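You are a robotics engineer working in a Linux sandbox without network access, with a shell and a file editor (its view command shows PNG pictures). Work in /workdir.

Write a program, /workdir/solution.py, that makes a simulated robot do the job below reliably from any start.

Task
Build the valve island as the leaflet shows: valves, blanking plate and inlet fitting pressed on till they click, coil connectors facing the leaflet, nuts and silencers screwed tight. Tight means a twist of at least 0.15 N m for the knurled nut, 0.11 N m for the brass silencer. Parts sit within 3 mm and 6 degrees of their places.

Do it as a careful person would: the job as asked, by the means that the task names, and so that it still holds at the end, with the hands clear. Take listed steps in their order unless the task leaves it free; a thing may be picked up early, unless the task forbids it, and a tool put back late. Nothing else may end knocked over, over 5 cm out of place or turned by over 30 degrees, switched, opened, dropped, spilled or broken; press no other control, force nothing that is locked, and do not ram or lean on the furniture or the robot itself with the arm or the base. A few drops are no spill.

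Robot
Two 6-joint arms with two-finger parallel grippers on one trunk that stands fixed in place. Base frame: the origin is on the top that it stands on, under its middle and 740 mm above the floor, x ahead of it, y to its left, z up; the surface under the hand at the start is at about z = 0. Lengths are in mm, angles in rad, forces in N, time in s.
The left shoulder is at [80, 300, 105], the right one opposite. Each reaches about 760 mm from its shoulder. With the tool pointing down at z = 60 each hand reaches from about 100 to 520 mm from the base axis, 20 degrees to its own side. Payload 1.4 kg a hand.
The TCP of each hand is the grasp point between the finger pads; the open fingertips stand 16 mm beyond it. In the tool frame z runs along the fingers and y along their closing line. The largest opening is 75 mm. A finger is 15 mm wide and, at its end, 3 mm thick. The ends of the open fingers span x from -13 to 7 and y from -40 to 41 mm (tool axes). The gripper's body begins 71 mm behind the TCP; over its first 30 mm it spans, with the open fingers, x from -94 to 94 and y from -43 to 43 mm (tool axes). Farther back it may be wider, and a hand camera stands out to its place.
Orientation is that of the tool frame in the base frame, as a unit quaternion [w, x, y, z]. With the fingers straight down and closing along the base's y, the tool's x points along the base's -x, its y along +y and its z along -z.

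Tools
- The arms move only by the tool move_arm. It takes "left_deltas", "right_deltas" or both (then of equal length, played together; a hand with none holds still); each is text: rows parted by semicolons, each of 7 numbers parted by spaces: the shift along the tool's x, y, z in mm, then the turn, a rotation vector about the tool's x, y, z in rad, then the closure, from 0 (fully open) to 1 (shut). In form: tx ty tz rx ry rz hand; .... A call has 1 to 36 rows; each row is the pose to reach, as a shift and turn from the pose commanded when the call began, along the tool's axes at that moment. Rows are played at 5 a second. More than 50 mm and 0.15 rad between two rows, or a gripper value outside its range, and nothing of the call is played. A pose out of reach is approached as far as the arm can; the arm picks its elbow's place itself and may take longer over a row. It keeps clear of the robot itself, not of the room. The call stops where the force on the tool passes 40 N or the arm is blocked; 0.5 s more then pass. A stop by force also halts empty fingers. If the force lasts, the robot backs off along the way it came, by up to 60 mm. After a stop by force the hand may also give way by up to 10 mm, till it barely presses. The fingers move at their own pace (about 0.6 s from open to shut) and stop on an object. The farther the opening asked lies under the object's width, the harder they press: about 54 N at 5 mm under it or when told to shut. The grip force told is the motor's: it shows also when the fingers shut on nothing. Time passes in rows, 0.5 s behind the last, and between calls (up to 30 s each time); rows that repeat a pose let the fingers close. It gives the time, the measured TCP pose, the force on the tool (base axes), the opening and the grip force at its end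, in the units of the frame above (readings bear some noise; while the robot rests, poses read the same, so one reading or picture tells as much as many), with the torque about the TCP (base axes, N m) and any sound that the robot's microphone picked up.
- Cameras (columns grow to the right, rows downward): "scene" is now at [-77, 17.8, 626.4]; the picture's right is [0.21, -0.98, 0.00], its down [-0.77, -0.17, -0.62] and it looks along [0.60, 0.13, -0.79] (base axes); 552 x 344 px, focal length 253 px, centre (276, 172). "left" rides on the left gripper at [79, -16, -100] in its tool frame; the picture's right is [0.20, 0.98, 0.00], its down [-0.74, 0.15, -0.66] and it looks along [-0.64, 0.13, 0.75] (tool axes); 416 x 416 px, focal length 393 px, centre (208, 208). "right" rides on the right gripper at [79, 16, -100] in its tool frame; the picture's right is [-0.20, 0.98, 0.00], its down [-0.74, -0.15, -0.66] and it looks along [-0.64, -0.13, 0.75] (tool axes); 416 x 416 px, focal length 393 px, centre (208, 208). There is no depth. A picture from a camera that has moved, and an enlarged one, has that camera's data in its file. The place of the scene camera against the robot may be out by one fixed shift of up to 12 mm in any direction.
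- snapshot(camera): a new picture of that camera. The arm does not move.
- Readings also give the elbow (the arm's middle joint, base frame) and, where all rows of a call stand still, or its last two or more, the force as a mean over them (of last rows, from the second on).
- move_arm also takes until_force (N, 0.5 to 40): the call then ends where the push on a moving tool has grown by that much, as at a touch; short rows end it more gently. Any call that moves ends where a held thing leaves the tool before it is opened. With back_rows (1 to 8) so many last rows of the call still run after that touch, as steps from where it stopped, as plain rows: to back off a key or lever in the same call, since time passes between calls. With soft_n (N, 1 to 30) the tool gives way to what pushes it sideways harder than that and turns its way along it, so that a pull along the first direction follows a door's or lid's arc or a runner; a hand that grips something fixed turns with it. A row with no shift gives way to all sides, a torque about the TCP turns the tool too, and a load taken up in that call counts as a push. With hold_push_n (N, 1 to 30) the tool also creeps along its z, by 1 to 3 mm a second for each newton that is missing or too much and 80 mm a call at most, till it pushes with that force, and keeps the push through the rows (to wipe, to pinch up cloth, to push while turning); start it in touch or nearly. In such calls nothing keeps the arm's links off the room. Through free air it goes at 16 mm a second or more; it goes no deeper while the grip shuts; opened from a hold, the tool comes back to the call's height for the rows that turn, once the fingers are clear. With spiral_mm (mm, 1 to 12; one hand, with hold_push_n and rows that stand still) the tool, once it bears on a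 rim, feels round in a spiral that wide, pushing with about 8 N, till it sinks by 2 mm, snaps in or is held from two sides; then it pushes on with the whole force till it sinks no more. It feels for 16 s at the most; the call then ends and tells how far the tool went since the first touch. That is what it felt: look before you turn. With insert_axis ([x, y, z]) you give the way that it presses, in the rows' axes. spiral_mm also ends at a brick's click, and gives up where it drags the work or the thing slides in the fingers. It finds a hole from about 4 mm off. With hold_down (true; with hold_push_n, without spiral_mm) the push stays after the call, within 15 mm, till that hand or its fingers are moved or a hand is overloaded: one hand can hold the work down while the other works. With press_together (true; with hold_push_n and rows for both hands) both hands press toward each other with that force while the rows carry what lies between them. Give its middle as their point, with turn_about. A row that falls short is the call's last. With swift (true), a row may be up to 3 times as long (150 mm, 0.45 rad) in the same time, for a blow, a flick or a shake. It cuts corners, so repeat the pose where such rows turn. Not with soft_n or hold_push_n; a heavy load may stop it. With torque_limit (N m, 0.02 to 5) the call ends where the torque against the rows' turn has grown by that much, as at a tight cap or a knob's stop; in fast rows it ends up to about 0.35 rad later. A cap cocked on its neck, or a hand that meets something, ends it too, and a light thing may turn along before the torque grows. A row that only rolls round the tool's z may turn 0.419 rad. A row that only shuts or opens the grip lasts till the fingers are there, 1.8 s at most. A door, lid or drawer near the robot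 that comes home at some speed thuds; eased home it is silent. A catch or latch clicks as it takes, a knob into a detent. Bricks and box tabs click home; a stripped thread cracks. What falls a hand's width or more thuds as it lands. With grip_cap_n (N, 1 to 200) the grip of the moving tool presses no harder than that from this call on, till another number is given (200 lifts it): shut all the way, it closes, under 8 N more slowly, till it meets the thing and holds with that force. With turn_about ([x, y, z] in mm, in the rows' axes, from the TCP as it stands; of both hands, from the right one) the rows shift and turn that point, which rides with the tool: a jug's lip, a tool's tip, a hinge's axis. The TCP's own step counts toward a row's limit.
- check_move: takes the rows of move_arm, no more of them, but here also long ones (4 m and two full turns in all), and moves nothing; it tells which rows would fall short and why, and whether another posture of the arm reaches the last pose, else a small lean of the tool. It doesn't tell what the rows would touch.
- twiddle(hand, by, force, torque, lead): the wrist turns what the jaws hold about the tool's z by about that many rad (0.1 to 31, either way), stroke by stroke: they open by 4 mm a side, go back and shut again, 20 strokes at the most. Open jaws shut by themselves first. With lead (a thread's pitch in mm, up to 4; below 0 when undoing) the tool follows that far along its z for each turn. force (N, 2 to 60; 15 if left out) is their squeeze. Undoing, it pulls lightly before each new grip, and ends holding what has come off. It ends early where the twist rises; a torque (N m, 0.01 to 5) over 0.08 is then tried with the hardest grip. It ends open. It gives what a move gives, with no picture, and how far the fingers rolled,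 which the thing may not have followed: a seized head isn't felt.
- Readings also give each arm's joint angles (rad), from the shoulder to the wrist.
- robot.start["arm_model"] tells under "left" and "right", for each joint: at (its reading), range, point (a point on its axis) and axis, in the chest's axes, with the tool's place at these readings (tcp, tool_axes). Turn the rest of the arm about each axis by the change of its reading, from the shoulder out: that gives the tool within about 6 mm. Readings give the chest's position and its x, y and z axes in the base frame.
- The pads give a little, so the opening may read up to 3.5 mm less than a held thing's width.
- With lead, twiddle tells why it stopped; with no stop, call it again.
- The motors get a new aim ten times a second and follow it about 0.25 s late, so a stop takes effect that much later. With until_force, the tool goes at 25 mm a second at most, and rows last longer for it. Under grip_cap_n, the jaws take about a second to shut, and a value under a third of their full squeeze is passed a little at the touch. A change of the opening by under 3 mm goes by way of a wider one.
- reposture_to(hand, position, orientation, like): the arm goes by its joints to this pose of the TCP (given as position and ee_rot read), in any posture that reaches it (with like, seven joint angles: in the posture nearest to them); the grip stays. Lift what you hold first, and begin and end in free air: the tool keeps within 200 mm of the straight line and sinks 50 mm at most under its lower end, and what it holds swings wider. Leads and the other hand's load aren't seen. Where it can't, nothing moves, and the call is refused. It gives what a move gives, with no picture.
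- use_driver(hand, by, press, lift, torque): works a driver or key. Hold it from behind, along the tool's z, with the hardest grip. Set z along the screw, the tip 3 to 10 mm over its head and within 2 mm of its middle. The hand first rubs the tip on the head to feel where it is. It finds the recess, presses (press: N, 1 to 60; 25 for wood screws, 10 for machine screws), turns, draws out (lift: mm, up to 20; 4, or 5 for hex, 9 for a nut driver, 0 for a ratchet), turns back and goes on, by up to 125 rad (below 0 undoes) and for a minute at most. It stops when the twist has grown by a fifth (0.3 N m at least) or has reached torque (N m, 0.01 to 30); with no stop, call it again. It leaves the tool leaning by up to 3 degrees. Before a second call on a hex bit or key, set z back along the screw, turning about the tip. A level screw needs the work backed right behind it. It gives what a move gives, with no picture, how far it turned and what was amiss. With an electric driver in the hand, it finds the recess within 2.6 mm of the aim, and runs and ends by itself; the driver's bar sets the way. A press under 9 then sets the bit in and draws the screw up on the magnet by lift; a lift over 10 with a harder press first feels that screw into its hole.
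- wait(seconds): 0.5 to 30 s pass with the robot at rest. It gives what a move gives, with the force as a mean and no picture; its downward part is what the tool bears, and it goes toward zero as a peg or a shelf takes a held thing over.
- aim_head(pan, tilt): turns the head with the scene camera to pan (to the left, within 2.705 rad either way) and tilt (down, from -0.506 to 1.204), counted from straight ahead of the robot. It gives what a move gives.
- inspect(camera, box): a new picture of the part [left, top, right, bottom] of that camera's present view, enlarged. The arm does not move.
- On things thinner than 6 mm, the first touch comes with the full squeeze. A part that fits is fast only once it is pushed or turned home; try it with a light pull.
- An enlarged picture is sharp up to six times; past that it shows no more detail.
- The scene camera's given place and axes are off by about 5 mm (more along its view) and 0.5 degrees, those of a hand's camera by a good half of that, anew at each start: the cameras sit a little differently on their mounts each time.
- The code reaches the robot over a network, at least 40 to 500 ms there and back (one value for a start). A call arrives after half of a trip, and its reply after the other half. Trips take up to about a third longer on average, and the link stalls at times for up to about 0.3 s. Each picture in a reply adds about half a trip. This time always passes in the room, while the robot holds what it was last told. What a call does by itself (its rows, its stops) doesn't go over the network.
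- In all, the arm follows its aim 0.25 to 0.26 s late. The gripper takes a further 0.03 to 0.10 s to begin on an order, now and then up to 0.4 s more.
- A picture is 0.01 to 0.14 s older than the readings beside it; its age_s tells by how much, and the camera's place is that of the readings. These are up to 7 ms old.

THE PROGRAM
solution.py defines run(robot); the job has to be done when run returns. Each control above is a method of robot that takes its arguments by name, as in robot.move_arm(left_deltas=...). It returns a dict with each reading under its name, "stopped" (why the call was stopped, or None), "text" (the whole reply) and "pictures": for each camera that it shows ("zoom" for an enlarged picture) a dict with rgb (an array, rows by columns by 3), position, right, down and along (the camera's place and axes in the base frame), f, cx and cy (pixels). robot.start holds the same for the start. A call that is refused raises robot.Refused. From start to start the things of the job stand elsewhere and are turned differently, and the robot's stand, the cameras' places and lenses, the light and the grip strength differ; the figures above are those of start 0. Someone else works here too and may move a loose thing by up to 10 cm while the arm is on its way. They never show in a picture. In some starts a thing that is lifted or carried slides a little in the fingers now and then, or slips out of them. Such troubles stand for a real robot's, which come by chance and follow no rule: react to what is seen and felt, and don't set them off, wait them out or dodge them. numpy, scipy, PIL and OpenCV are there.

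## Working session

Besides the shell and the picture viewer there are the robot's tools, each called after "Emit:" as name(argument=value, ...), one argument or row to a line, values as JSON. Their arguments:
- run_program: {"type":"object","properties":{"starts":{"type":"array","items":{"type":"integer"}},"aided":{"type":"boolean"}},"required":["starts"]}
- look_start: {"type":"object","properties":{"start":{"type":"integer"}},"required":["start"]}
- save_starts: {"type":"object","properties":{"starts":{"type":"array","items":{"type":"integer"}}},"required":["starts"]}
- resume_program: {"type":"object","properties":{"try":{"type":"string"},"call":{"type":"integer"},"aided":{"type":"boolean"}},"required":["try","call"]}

Start 0 reads:
time_s: 0.0
left_position: [397.5, 294.5, 114.5]
left_ee_rot: [-0.006, -0.001, 1.0, -0.006]
left_ft_force: [0.0, 0.6, -0.1]
left_moment: [-0.02, -0.01, 0.01]
left_gripper_width: 75.0
left_grasp_force: 0.0
left_joint angles: [0.009, 0.44, 0.0, 1.33, 1.384, 1.559, 0.012]
left_elbow: [192.0, 299.1, 343.7]
right_position: [388.5, -219.6, 122.1]
right_ee_rot: [-0.01, -0.003, 1.0, 0.005]
right_ft_force: [0.4, 0.2, -0.2]
right_moment: [0.0, -0.01, 0.0]
right_gripper_width: 75.0
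right_grasp_force: 0.1
right_joint angles: [0.208, 0.445, 0.0, 1.293, 1.422, 1.559, 0.199]
right_elbow: [191.1, -272.1, 343.0]
chest position: [0.1, 0.1, 104.9]
chest axes: [[1.0, 0.0, 0.0], [0.0, 1.0, 0.0], [0.0, 0.0, 1.0]]
head pan, tilt: [0.211, 0.906]
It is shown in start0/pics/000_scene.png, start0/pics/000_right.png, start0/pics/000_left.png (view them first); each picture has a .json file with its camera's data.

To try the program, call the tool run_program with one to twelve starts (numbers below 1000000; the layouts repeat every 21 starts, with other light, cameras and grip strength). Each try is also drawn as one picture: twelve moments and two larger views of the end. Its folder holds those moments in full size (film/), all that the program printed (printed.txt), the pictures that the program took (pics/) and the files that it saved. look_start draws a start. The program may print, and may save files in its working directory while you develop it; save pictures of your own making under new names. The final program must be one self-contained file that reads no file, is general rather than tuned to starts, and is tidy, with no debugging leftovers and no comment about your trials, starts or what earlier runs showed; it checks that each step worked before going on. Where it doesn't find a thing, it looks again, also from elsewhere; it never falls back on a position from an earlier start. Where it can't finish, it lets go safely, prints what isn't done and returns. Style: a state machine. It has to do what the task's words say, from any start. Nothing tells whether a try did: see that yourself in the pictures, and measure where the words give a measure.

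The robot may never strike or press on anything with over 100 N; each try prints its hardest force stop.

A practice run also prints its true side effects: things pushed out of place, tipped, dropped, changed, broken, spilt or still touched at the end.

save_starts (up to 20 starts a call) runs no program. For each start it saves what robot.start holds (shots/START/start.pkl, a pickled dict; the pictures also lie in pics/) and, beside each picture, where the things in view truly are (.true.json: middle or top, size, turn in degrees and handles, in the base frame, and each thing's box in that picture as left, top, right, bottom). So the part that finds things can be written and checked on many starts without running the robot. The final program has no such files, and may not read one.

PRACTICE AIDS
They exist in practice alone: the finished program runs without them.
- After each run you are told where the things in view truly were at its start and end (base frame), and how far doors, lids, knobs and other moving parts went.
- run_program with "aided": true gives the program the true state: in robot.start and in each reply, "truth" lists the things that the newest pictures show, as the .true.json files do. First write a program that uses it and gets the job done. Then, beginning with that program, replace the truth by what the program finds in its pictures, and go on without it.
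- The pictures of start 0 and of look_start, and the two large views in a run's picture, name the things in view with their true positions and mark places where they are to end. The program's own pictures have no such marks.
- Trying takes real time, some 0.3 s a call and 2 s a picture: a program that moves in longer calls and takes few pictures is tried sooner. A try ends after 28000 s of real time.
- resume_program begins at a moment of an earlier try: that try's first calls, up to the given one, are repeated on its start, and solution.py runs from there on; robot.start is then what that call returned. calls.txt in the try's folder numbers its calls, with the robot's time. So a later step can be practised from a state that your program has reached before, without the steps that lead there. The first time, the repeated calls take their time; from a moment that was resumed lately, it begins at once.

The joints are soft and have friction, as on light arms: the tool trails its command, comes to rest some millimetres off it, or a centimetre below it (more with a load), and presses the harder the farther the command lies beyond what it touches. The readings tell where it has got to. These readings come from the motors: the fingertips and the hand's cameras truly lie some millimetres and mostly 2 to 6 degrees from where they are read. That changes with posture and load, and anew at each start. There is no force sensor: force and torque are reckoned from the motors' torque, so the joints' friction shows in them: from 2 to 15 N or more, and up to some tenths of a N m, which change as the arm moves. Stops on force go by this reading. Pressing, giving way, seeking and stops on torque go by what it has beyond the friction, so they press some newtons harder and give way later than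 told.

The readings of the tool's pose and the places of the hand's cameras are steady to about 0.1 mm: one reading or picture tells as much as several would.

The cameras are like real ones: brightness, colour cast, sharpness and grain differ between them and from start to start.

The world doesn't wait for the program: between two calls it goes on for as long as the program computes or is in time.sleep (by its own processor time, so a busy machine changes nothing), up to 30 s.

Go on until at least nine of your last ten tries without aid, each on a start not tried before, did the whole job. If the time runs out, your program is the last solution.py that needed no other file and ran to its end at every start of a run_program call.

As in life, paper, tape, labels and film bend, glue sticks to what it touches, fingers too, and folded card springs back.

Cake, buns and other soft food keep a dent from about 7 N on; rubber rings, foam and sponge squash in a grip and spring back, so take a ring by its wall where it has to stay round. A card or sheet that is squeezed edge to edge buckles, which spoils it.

```bash
cd /workdir; ls -laR . | head -50; cat start0/pics/*.json; nproc; free -g; python3 -c "import cv2, scipy, numpy; print(cv2.__version__, scipy.__version__, numpy.__version__)"; pip list 2>/dev/null | head -100
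```

```text
.:
total 16
drwxr-xr-x  4 agent agent 4096 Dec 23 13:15 .
drwxr-xr-x 22 root  root  4096 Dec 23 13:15 ..
drwxr-xr-x  2 agent agent 4096 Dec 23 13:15 pics
drwxr-xr-x  3 agent agent 4096 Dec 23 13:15 start0

./pics:
total 8
drwxr-xr-x 2 agent agent 4096 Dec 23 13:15 .
drwxr-xr-x 4 agent agent 4096 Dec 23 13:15 ..

./start0:
total 12
drwxr-xr-x 3 agent agent 4096 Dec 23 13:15 .
drwxr-xr-x 4 agent agent 4096 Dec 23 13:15 ..
drwxr-xr-x 2 agent agent 4096 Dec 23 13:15 pics

./start0/pics:
total 796
drwxr-xr-x 2 agent agent   4096 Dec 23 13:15 .
drwxr-xr-x 3 agent agent   4096 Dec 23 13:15 ..
-rw-r--r-- 1 agent agent    196 Jan  1  1970 000_left.json
-rw-r--r-- 1 agent agent 257228 Jan  1  1970 000_left.png
-rw-r--r-- 1 agent agent    197 Jan  1  1970 000_right.json
-rw-r--r-- 1 agent agent 240823 Jan  1  1970 000_right.png
-rw-r--r-- 1 agent agent    191 Jan  1  1970 000_scene.json
-rw-r--r-- 1 agent agent 292815 Jan  1  1970 000_scene.png
{"position": [319.6, 279.2, 216.2], "right": [-0.2061, 0.9785, -0.0094], "down": [0.7459, 0.1633, 0.6457], "along": [0.6334, 0.1261, -0.7636], "f": 392.9, "cx": 208.0, "cy": 208.0, "age_s": 0.043}{"position": [311.7, -205.2, 223.9], "right": [0.1949, 0.9808, 0.0038], "down": [0.7531, -0.1521, 0.6401], "along": [0.6284, -0.1219, -0.7682], "f": 392.9, "cx": 208.0, "cy": 208.0, "age_s": 0.049}{"position": [-77.0, 17.8, 626.4], "right": [0.21, -0.9777, 0.0], "down": [-0.769, -0.1651, -0.6176], "along": [0.6038, 0.1297, -0.7865], "f": 252.9, "cx": 276.0, "cy": 172.0, "age_s": 0.033}2
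               total        used        free      shared  buff/cache   available
Mem:               3           0           3           0           0           3
Swap:              0           0           0
4.12.0 1.16.1 2.3.5
```

View /workdir/start0/pics/000_scene.png

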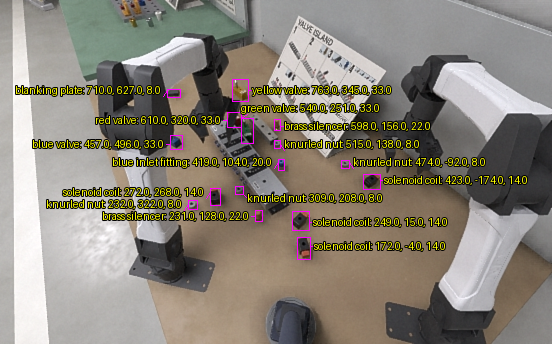

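View /workdir/start0/pics/000_right.png

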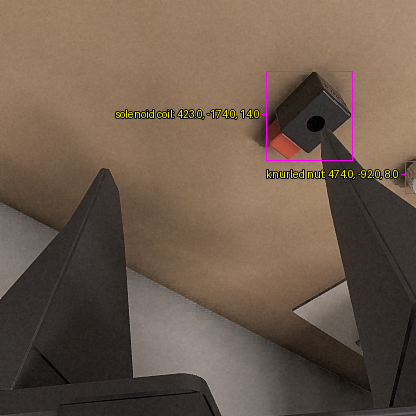

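View /workdir/start0/pics/000_left.png

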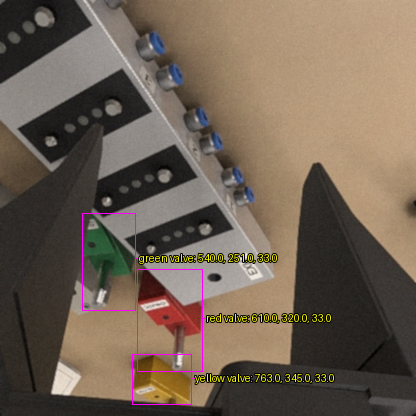

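Emit:
save_starts(
  starts=[0,1,2,3,4,5,6,7,8,9,10,11,12,13,14,15,16,17,18,19],
)

```text
shots/0: start.pkl, pics/000_scene.true.json, pics/000_right.true.json, pics/000_left.true.json
shots/1: start.pkl, pics/000_scene.true.json, pics/000_right.true.json, pics/000_left.true.json
shots/2: start.pkl, pics/000_scene.true.json, pics/000_right.true.json, pics/000_left.true.json
shots/3: start.pkl, pics/000_scene.true.json, pics/000_right.true.json, pics/000_left.true.json
shots/4: start.pkl, pics/000_scene.true.json, pics/000_right.true.json, pics/000_left.true.json
shots/5: start.pkl, pics/000_scene.true.json, pics/000_right.true.json, pics/000_left.true.json
shots/6: start.pkl, pics/000_scene.true.json, pics/000_right.true.json, pics/000_left.true.json
shots/7: start.pkl, pics/000_scene.true.json, pics/000_right.true.json, pics/000_left.true.json
shots/8: start.pkl, pics/000_scene.true.json, pics/000_right.true.json, pics/000_left.true.json
shots/9: start.pkl, pics/000_scene.true.json, pics/000_right.true.json, pics/000_left.true.json
shots/10: start.pkl, pics/000_scene.true.json, pics/000_right.true.json, pics/000_left.true.json
shots/11: start.pkl, pics/000_scene.true.json, pics/000_right.true.json, pics/000_left.true.json
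shots/12: start.pkl, pics/000_scene.true.json, pics/000_right.true.json, pics/000_left.true.json
shots/13: start.pkl, pics/000_scene.true.json, pics/000_right.true.json, pics/000_left.true.json
shots/14: start.pkl, pics/000_scene.true.json, pics/000_right.true.json, pics/000_left.true.json
shots/15: start.pkl, pics/000_scene.true.json, pics/000_right.true.json, pics/000_left.true.json
shots/16: start.pkl, pics/000_scene.true.json, pics/000_right.true.json, pics/000_left.true.json
shots/17: start.pkl, pics/000_scene.true.json, pics/000_right.true.json, pics/000_left.true.json
shots/18: start.pkl, pics/000_scene.true.json, pics/000_right.true.json, pics/000_left.true.json
shots/19: start.pkl, pics/000_scene.true.json, pics/000_right.true.json, pics/000_left.true.json
```

Emit:
look_start(
  start=1,
)

```text
time_s: 0.0
left_position: [398.4, 294.9, 116.2]
left_ee_rot: [-0.006, -0.003, 1.0, -0.005]
left_ft_force: [1.0, 0.0, 0.0]
left_moment: [0.02, -0.01, -0.01]
left_gripper_width: 74.9
left_grasp_force: 0.0
left_joint angles: [0.009, 0.443, 0.0, 1.318, 1.393, 1.56, 0.014]
left_elbow: [193.0, 298.9, 344.0]
right_position: [306.4, -294.8, 124.5]
right_ee_rot: [-0.007, 0.003, 1.0, 0.007]
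right_ft_force: [0.1, 0.9, -0.1]
right_moment: [0.0, 0.03, -0.01]
right_gripper_width: 74.9
right_grasp_force: 0.1
right_joint angles: [0.01, 0.082, 0.0, 1.745, 1.33, 1.557, 0.016]
right_elbow: [101.0, -300.0, 368.0]
chest position: [-0.0, -0.1, 104.9]
chest axes: [[1.0, 0.0, 0.0], [0.0, 1.0, 0.0], [0.0, 0.0, 1.0]]
head pan, tilt: [-0.028, 1.087]
pictures: runs/002_start1/pics/000_scene.png, runs/002_start1/pics/000_right.png, runs/002_start1/pics/000_left.png
```

```bash
cd /workdir; mkdir -p tmp; cat > mont.py <<'E'
import sys, pickle, numpy as np, cv2
def mont(ims, cols, out, scale=1.0):
    h=max(i.shape[0] for i in ims); w=max(i.shape[1] for i in ims)
    rows=(len(ims)+cols-1)//cols
    M=np.zeros((rows*h,cols*w,3),np.uint8)
    for k,i in enumerate(ims):
        M[k//cols*h:k//cols*h+i.shape[0],k%cols*w:k%cols*w+i.shape[1]]=i
    if scale!=1: M=cv2.resize(M,None,fx=scale,fy=scale,interpolation=cv2.INTER_CUBIC if scale>1 else cv2.INTER_AREA)
    cv2.imwrite(out,M)
if __name__=='__main__':
    mont([cv2.imread(f) for f in sys.argv[4:]],int(sys.argv[2]),sys.argv[1],float(sys.argv[3]))
E
python3 mont.py tmp/a.png 3 1 shots/{0,1,2,3,4,5,6,7,8}/pics/000_scene.png;python3 mont.py tmp/b.png 3 1 shots/{9,10,11,12,13,14,15,16,17,18,19}/pics/000_scene.png
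```

```text
(no output)
```

View /workdir/tmp/a.png

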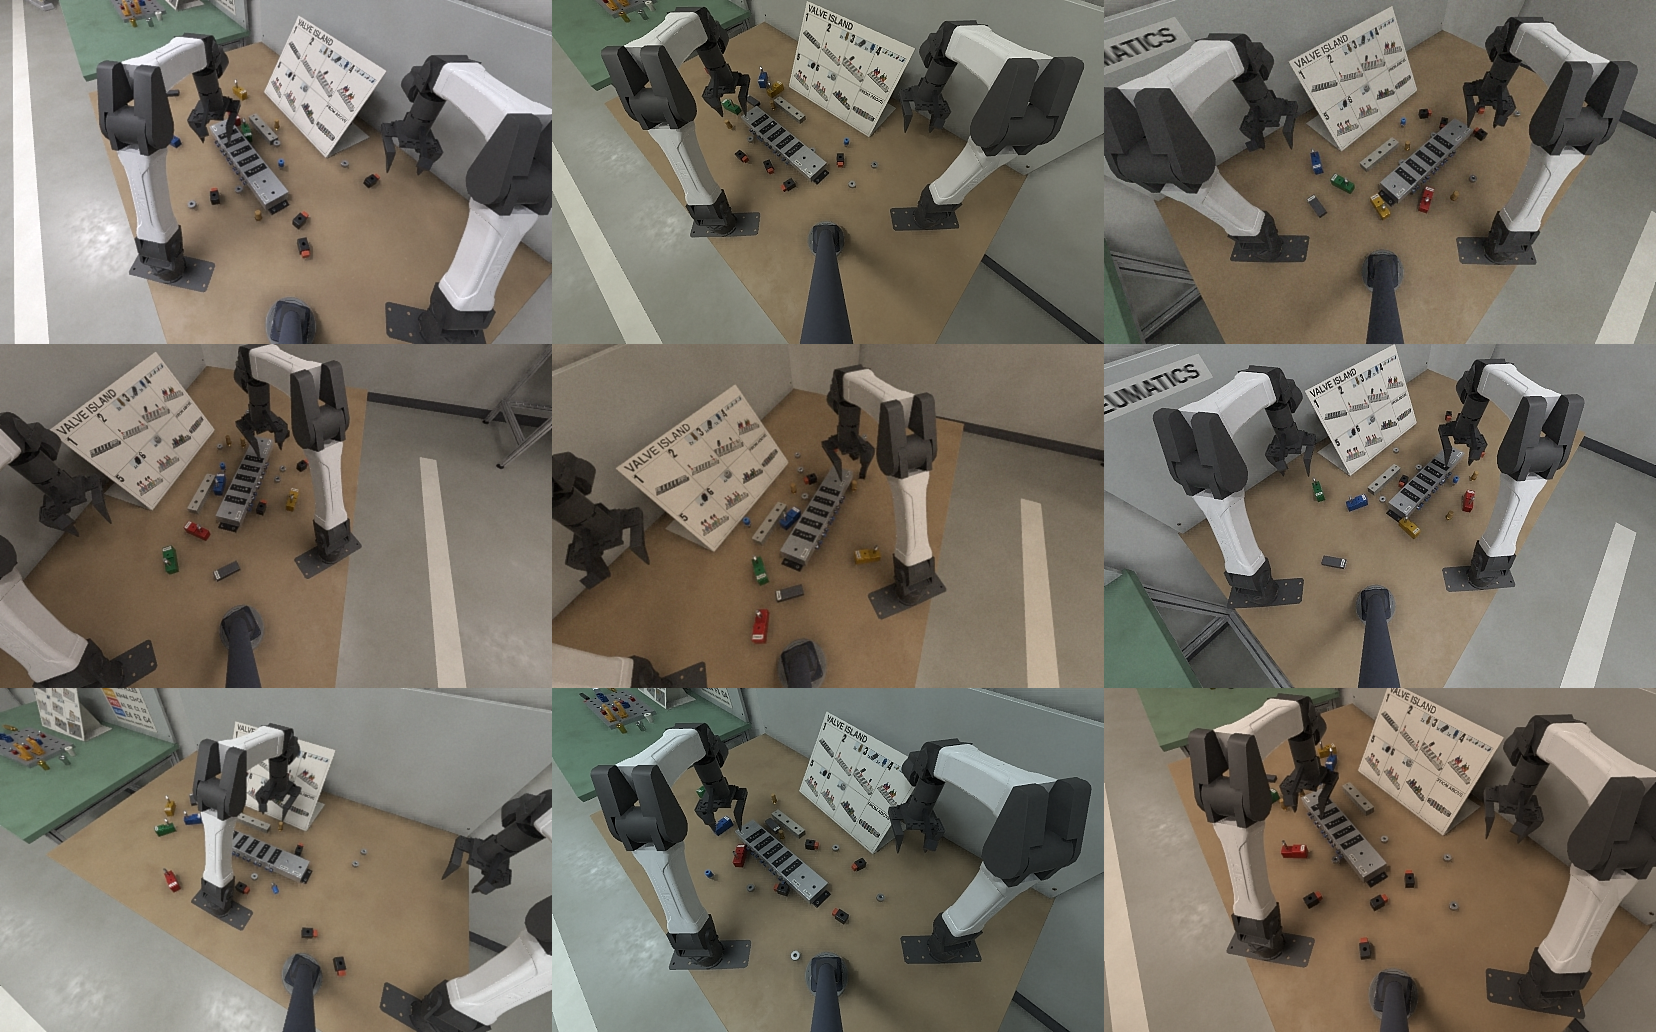

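View /workdir/tmp/b.png

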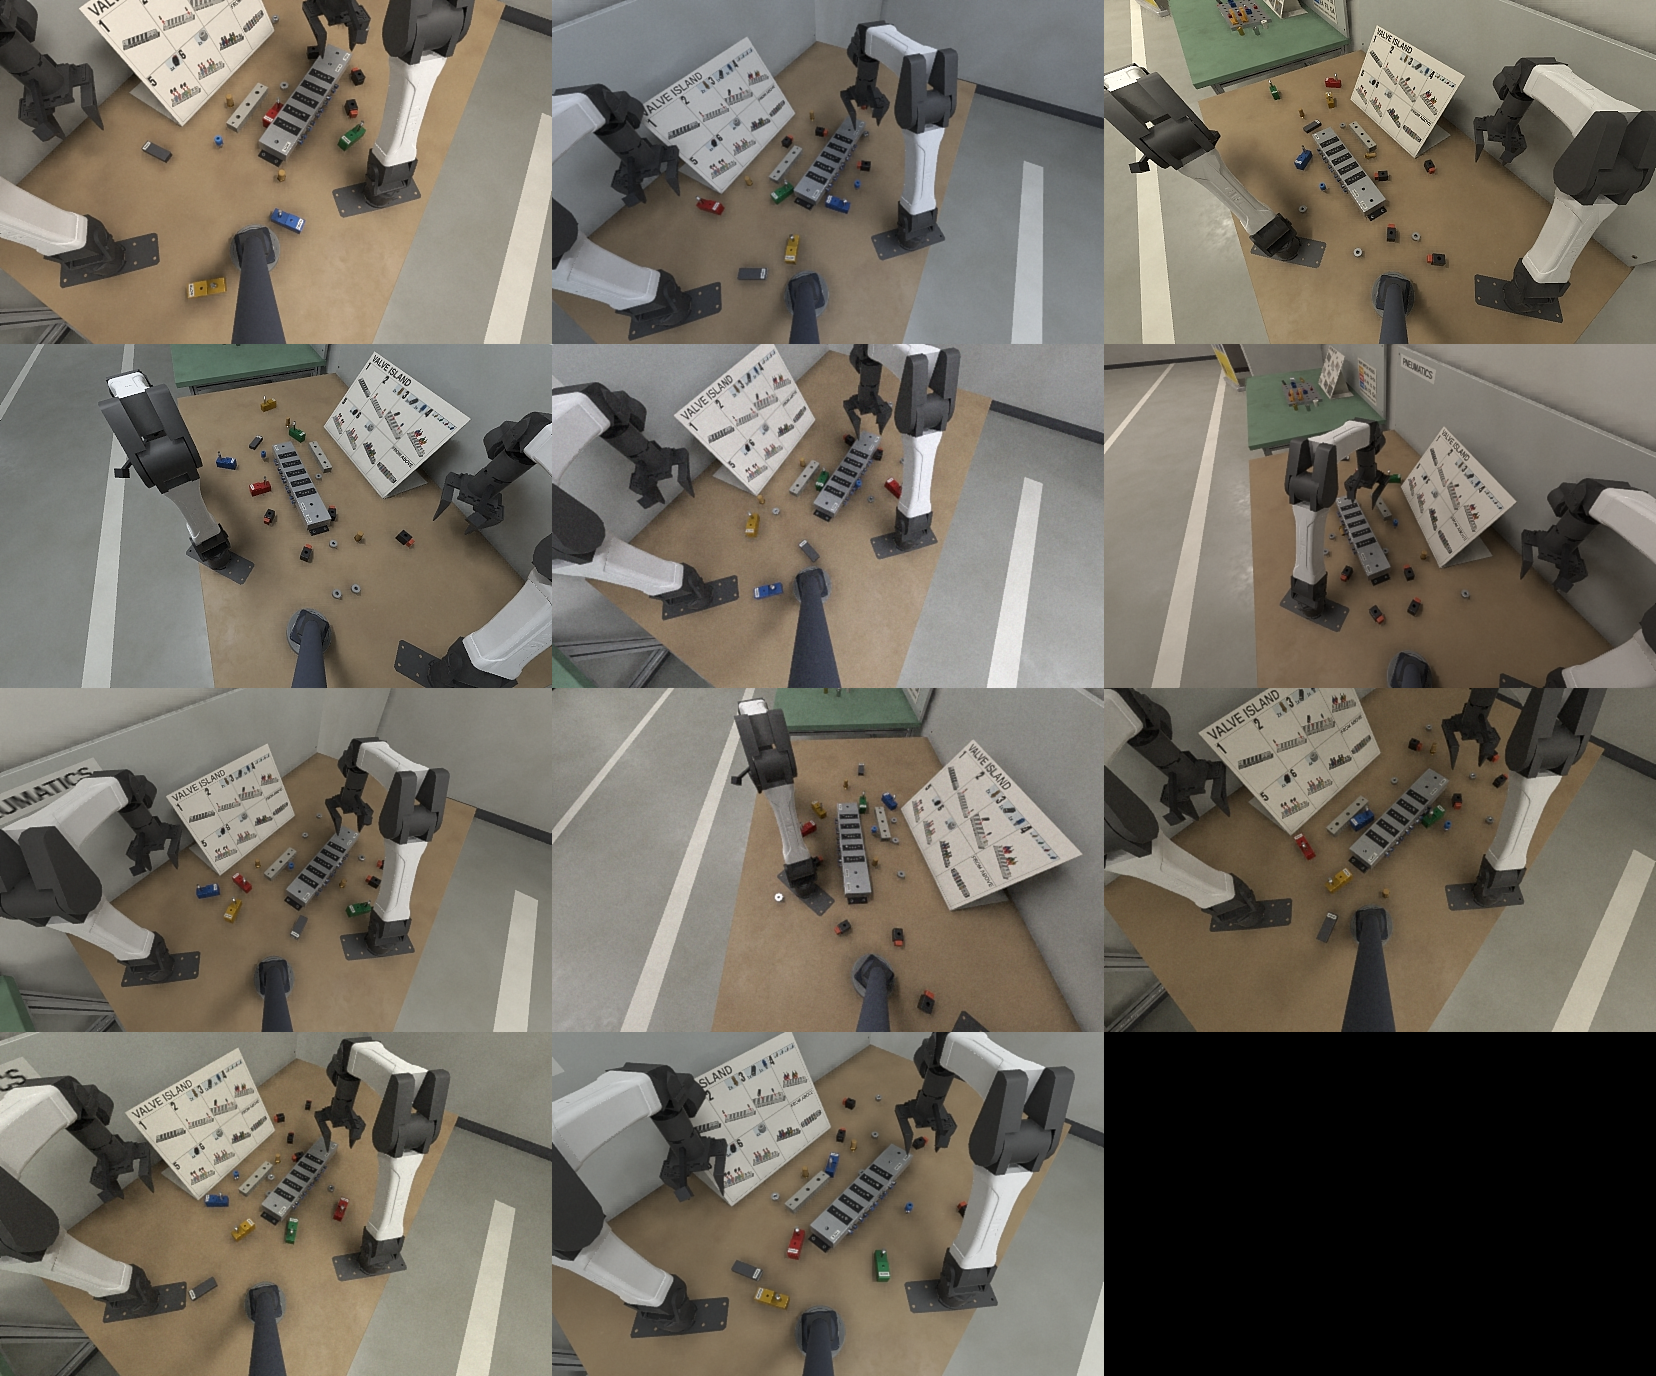

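```bash
cd /workdir; cat > solution.py <<'E'
import numpy as np, cv2, time, os, sys
def run(robot):
    print(os.getcwd(), sys.version, os.cpu_count())
    print([a for a in dir(robot) if not a.startswith('_')])
    print(robot.start.get('truth'))
    for box in ([255,10,395,160],[290,15,360,85],[320,35,390,105],[260,55,330,125],[300,85,370,155],[200,110,300,220],[230,160,320,230]):
        t=time.time()
        r=robot.inspect(camera='scene',box=box)
        p=r['pictures']['zoom']
        print(time.time()-t, r['text'], {k:(v if k!='rgb' else v.shape) for k,v in p.items()})
    r=robot.inspect(camera='left',box=[0,0,416,416])
    p=r['pictures']['zoom']
    print(r['text'], {k:(v if k!='rgb' else v.shape) for k,v in p.items()})
    r=robot.inspect(camera='left',box=[0,0,208,208])
    p=r['pictures']['zoom']
    print(r['text'], {k:(v if k!='rgb' else v.shape) for k,v in p.items()})
    print(r.keys())
E
```

```text
(no output)
```

Emit:
run_program(
  starts=[0],
  aided=true,
)

```text
start 0: the program ran to its end; ended at 3 s after 9 calls; force stops 0; side effects: none; picture: runs/003_start0/film.png
truly, at the start (base frame, mm): solenoid coil middle [423.0, -174.0, 14.0], turned -135.0 degrees; solenoid coil middle [172.0, -4.0, 14.0], turned 114.0 degrees; solenoid coil middle [249.0, 15.0, 14.0], turned -122.0 degrees; solenoid coil middle [272.0, 268.0, 14.0], turned -67.0 degrees; blue valve middle [457.0, 496.0, 33.0], turned 158.0 degrees; knurled nut middle [232.0, 322.0, 8.0], turned 46.0 degrees; red valve middle [610.0, 320.0, 33.0], turned -50.0 degrees; knurled nut middle [309.0, 208.0, 8.0], turned 35.0 degrees; green valve middle [540.0, 251.0, 33.0], turned -62.0 degrees; knurled nut middle [515.0, 138.0, 8.0], turned -131.0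 degrees; yellow valve middle [763.0, 345.0, 33.0], turned -39.0 degrees; knurled nut middle [474.0, -92.0, 8.0], turned 6.0 degrees; brass silencer middle [598.0, 156.0, 22.0], turned -117.0 degrees; brass silencer middle [231.0, 128.0, 22.0], turned 132.0 degrees; blue inlet fitting middle [419.0, 104.0, 20.0], turned 62.0 degrees; blanking plate middle [710.0, 627.0, 8.0], turned -162.0 degrees
truly, at the end (base frame, mm): solenoid coil middle [423.0, -174.0, 14.0], turned -135.0 degrees; solenoid coil middle [172.0, -4.0, 14.0], turned 114.0 degrees; solenoid coil middle [249.0, 15.0, 14.0], turned -122.0 degrees; solenoid coil middle [272.0, 268.0, 14.0], turned -67.0 degrees; blue valve middle [457.0, 496.0, 33.0], turned 158.0 degrees; knurled nut middle [232.0, 322.0, 8.0], turned 46.0 degrees; red valve middle [610.0, 320.0, 33.0], turned -50.0 degrees; knurled nut middle [309.0, 208.0, 8.0], turned 35.0 degrees; green valve middle [540.0, 251.0, 33.0], turned -62.0 degrees; knurled nut middle [515.0, 138.0, 8.0], turned -131.0 degrees; yellow valve middle [763.0, 345.0, 33.0], turned -39.0 degrees; knurled nut middle [474.0, -92.0, 8.0], turned 6.0 degrees; brass silencer middle [598.0, 156.0, 22.0], turned -117.0 degrees; brass silencer middle [231.0, 128.0, 22.0], turned 132.0 degrees; blue inlet fitting middle [419.0, 104.0, 20.0], turned 62.0 degrees; blanking plate middle [710.0, 627.0, 8.0], turned -162.0 degrees
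]), 'right': array([ 0.21  , -0.9777,  0.    ]), 'down': array([-0.769 , -0.1651, -0.6176]), 'along': array([ 0.6038,  0.1297, -0.7865]), 'f': 1243.0, 'cx': 35.2, 'cy': 771.5, 'age_s': 0.021, 'rgb': (344, 552, 3)}
0.7454807758331299 4.91 times; it has an f, cx and cy of its own {'position': array([-77. ,  17.8, 626.4]), 'right': array([ 0.21  , -0.9777,  0.    ]), 'down': array([-0.769 , -0.1651, -0.6176]), 'along': array([ 0.6038,  0.1297, -0.7865]), 'f': 1243.0, 'cx': -112.2, 'cy': 673.3, 'age_s': 0.033, 'rgb': (344, 552, 3)}
0.8166108131408691 4.91 times; it has an f, cx and cy of its own {'position': array([-77. ,  17.8, 626.4]), 'right': array([ 0.21  , -0.9777,  0.    ]), 'down': array([-0.769 , -0.1651, -0.6176]), 'along': array([ 0.6038,  0.1297, -0.7865]), 'f': 1243.0, 'cx': 182.6, 'cy': 575.0, 'age_s': 0.021, 'rgb': (344, 552, 3)}
0.7986354827880859 4.91 times; it has an f, cx and cy of its own {'position': array([-77. ,  17.8, 626.4]), 'right': array([ 0.21  , -0.9777,  0.    ]), 'down': array([-0.769 , -0.1651, -0.6176]), 'along': array([ 0.6038,  0.1297, -0.7865]), 'f': 1243.0, 'cx': -13.9, 'cy': 427.5, 'age_s': 0.022, 'rgb': (344, 552, 3)}
0.8904201984405518 3.13 times; it has an f, cx and cy of its own {'position': array([-77. ,  17.8, 626.4]), 'right': array([ 0.21  , -0.9777,  0.    ]), 'down': array([-0.769 , -0.1651, -0.6176]), 'along': array([ 0.6038,  0.1297, -0.7865]), 'f': 791.0, 'cx': 357.3, 'cy': 193.9, 'age_s': 0.043, 'rgb': (344, 552, 3)}
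0.5843591690063477 4.91 times; it has an f, cx and cy of its own {'position': array([-77. ,  17.8, 626.4]), 'right': array([ 0.21  , -0.9777,  0.    ]), 'down': array([-0.769 , -0.1651, -0.6176]), 'along': array([ 0.6038,  0.1297, -0.7865]), 'f': 1243.0, 'cx': 280.9, 'cy': 59.0, 'age_s': 0.021, 'rgb': (344, 552, 3)}
1.00 times; it has an f, cx and cy of its own {'position': array([319.6, 279. , 216.2]), 'right': array([-0.2055,  0.9786, -0.0097]), 'down': array([0.7459, 0.1631, 0.6457]), 'along': array([ 0.6336,  0.1255, -0.7635]), 'f': 392.9, 'cx': 208.0, 'cy': 208.0, 'age_s': 0.019, 'rgb': (416, 416, 3)}
2.00 times; it has an f, cx and cy of its own {'position': array([319.6, 279. , 216.2]), 'right': array([-0.2055,  0.9786, -0.0097]), 'down': array([0.7459, 0.1631, 0.6457]), 'along': array([ 0.6336,  0.1255, -0.7635]), 'f': 785.8, 'cx': 416.0, 'cy': 416.0, 'age_s': 0.03, 'rgb': (416, 416, 3)}
dict_keys(['stopped', 'text', '2.00 times; it has an f, cx and cy of its own', 'truth', 'pictures'])
```

```bash
cd /workdir; ls -R runs/003_start0; head -c 1500 runs/003_start0/printed.txt; cat runs/003_start0/calls.txt; python3 mont.py tmp/a.png 3 1 runs/003_start0/pics/*zoom*.png
```

```text
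runs/003_start0:
calls.txt
film
film.png
pics
printed.txt
solution.py

runs/003_start0/film:
00_0s.png
01_0s.png
02_0s.png
03_0s.png
04_0s.png
05_0s.png
06_3s.png
07_3s.png
08_3s.png
09_3s.png
10_3s.png
11_3s.png

runs/003_start0/pics:
000_left.json
000_left.png
000_right.json
000_right.png
000_scene.json
000_scene.png
001_zoom.json
001_zoom.png
002_zoom.json
002_zoom.png
003_zoom.json
003_zoom.png
004_zoom.json
004_zoom.png
005_zoom.json
005_zoom.png
006_zoom.json
006_zoom.png
007_zoom.json
007_zoom.png
008_zoom.json
008_zoom.png
009_zoom.json
009_zoom.png
/workdir/runs/003_start0 3.13.15 (main, Aug  5 2026, 12:25:43) [GCC 15.3.0] 2
['Refused', 'start']
[{'name': 'solenoid coil', 'centre': [423.0, -174.0, 14.0], 'size': [24.0, 44.0, 28.0], 'yaw': -135.0, 'tilt': 0, 'foot_top_z': [0.0, 28.0]}, {'name': 'solenoid coil', 'centre': [172.0, -4.0, 14.0], 'size': [24.0, 44.0, 28.0], 'yaw': 114.0, 'tilt': 0, 'foot_top_z': [0.0, 28.0]}, {'name': 'solenoid coil', 'centre': [249.0, 15.0, 14.0], 'size': [24.0, 44.0, 28.0], 'yaw': -122.0, 'tilt': 0, 'foot_top_z': [0.0, 28.0]}, {'name': 'solenoid coil', 'centre': [272.0, 268.0, 14.0], 'size': [24.0, 44.0, 28.0], 'yaw': -67.0, 'tilt': 0, 'foot_top_z': [0.0, 28.0]}, {'name': 'blue valve', 'centre': [457.0, 496.0, 33.0], 'size': [26.0, 70.0, 66.0], 'yaw': 158.0, 'tilt': 0, 'foot_top_z': [0.0, 66.0]}, {'name': 'knurled nut', 'centre': [232.0, 322.0, 8.0], 'size': [23.0, 23.0, 16.0], 'yaw': 46.0, 'tilt': 0, 'foot_top_z': [0.0, 16.0]}, {'name': 'red valve', 'centre': [610.0, 320.0, 33.0], 'size': [26.0, 70.0, 66.0], 'yaw': -50.0, 'tilt': 0, 'foot_top_z': [0.0, 66.0]}, {'name': 'knurled nut', 'centre': [309.0, 208.0, 8.0], 'size': [23.0, 23.0, 16.0], 'yaw': 35.0, 'tilt': 0, 'foot_top_z': [0.0, 16.0]}, {'name': 'green valve', 'centre': [540.0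, 251.0, 33.0], 'size': [26.0, 70.0, 66.0], 'yaw': -62.0, 'tilt': 0, 'foot_top_z': [0.0, 66.0]}, {'name': 'knurled nut', 'centre': [515.0, 138.0, 8.0], 'size': [23.0, 23.0, 16.0], 'yaw': -131.0, 'tilt': 0, 'foot_top_z': [0.0, 16.0]}, {'name': 'yellow valve', 'ce1 0.1 s inspect
2 0.4 s inspect
3 0.7 s inspect
4 1.1 s inspect
5 1.4 s inspect
6 1.7 s inspect
7 2.0 s inspect
8 2.3 s inspect
9 2.6 s inspect
```

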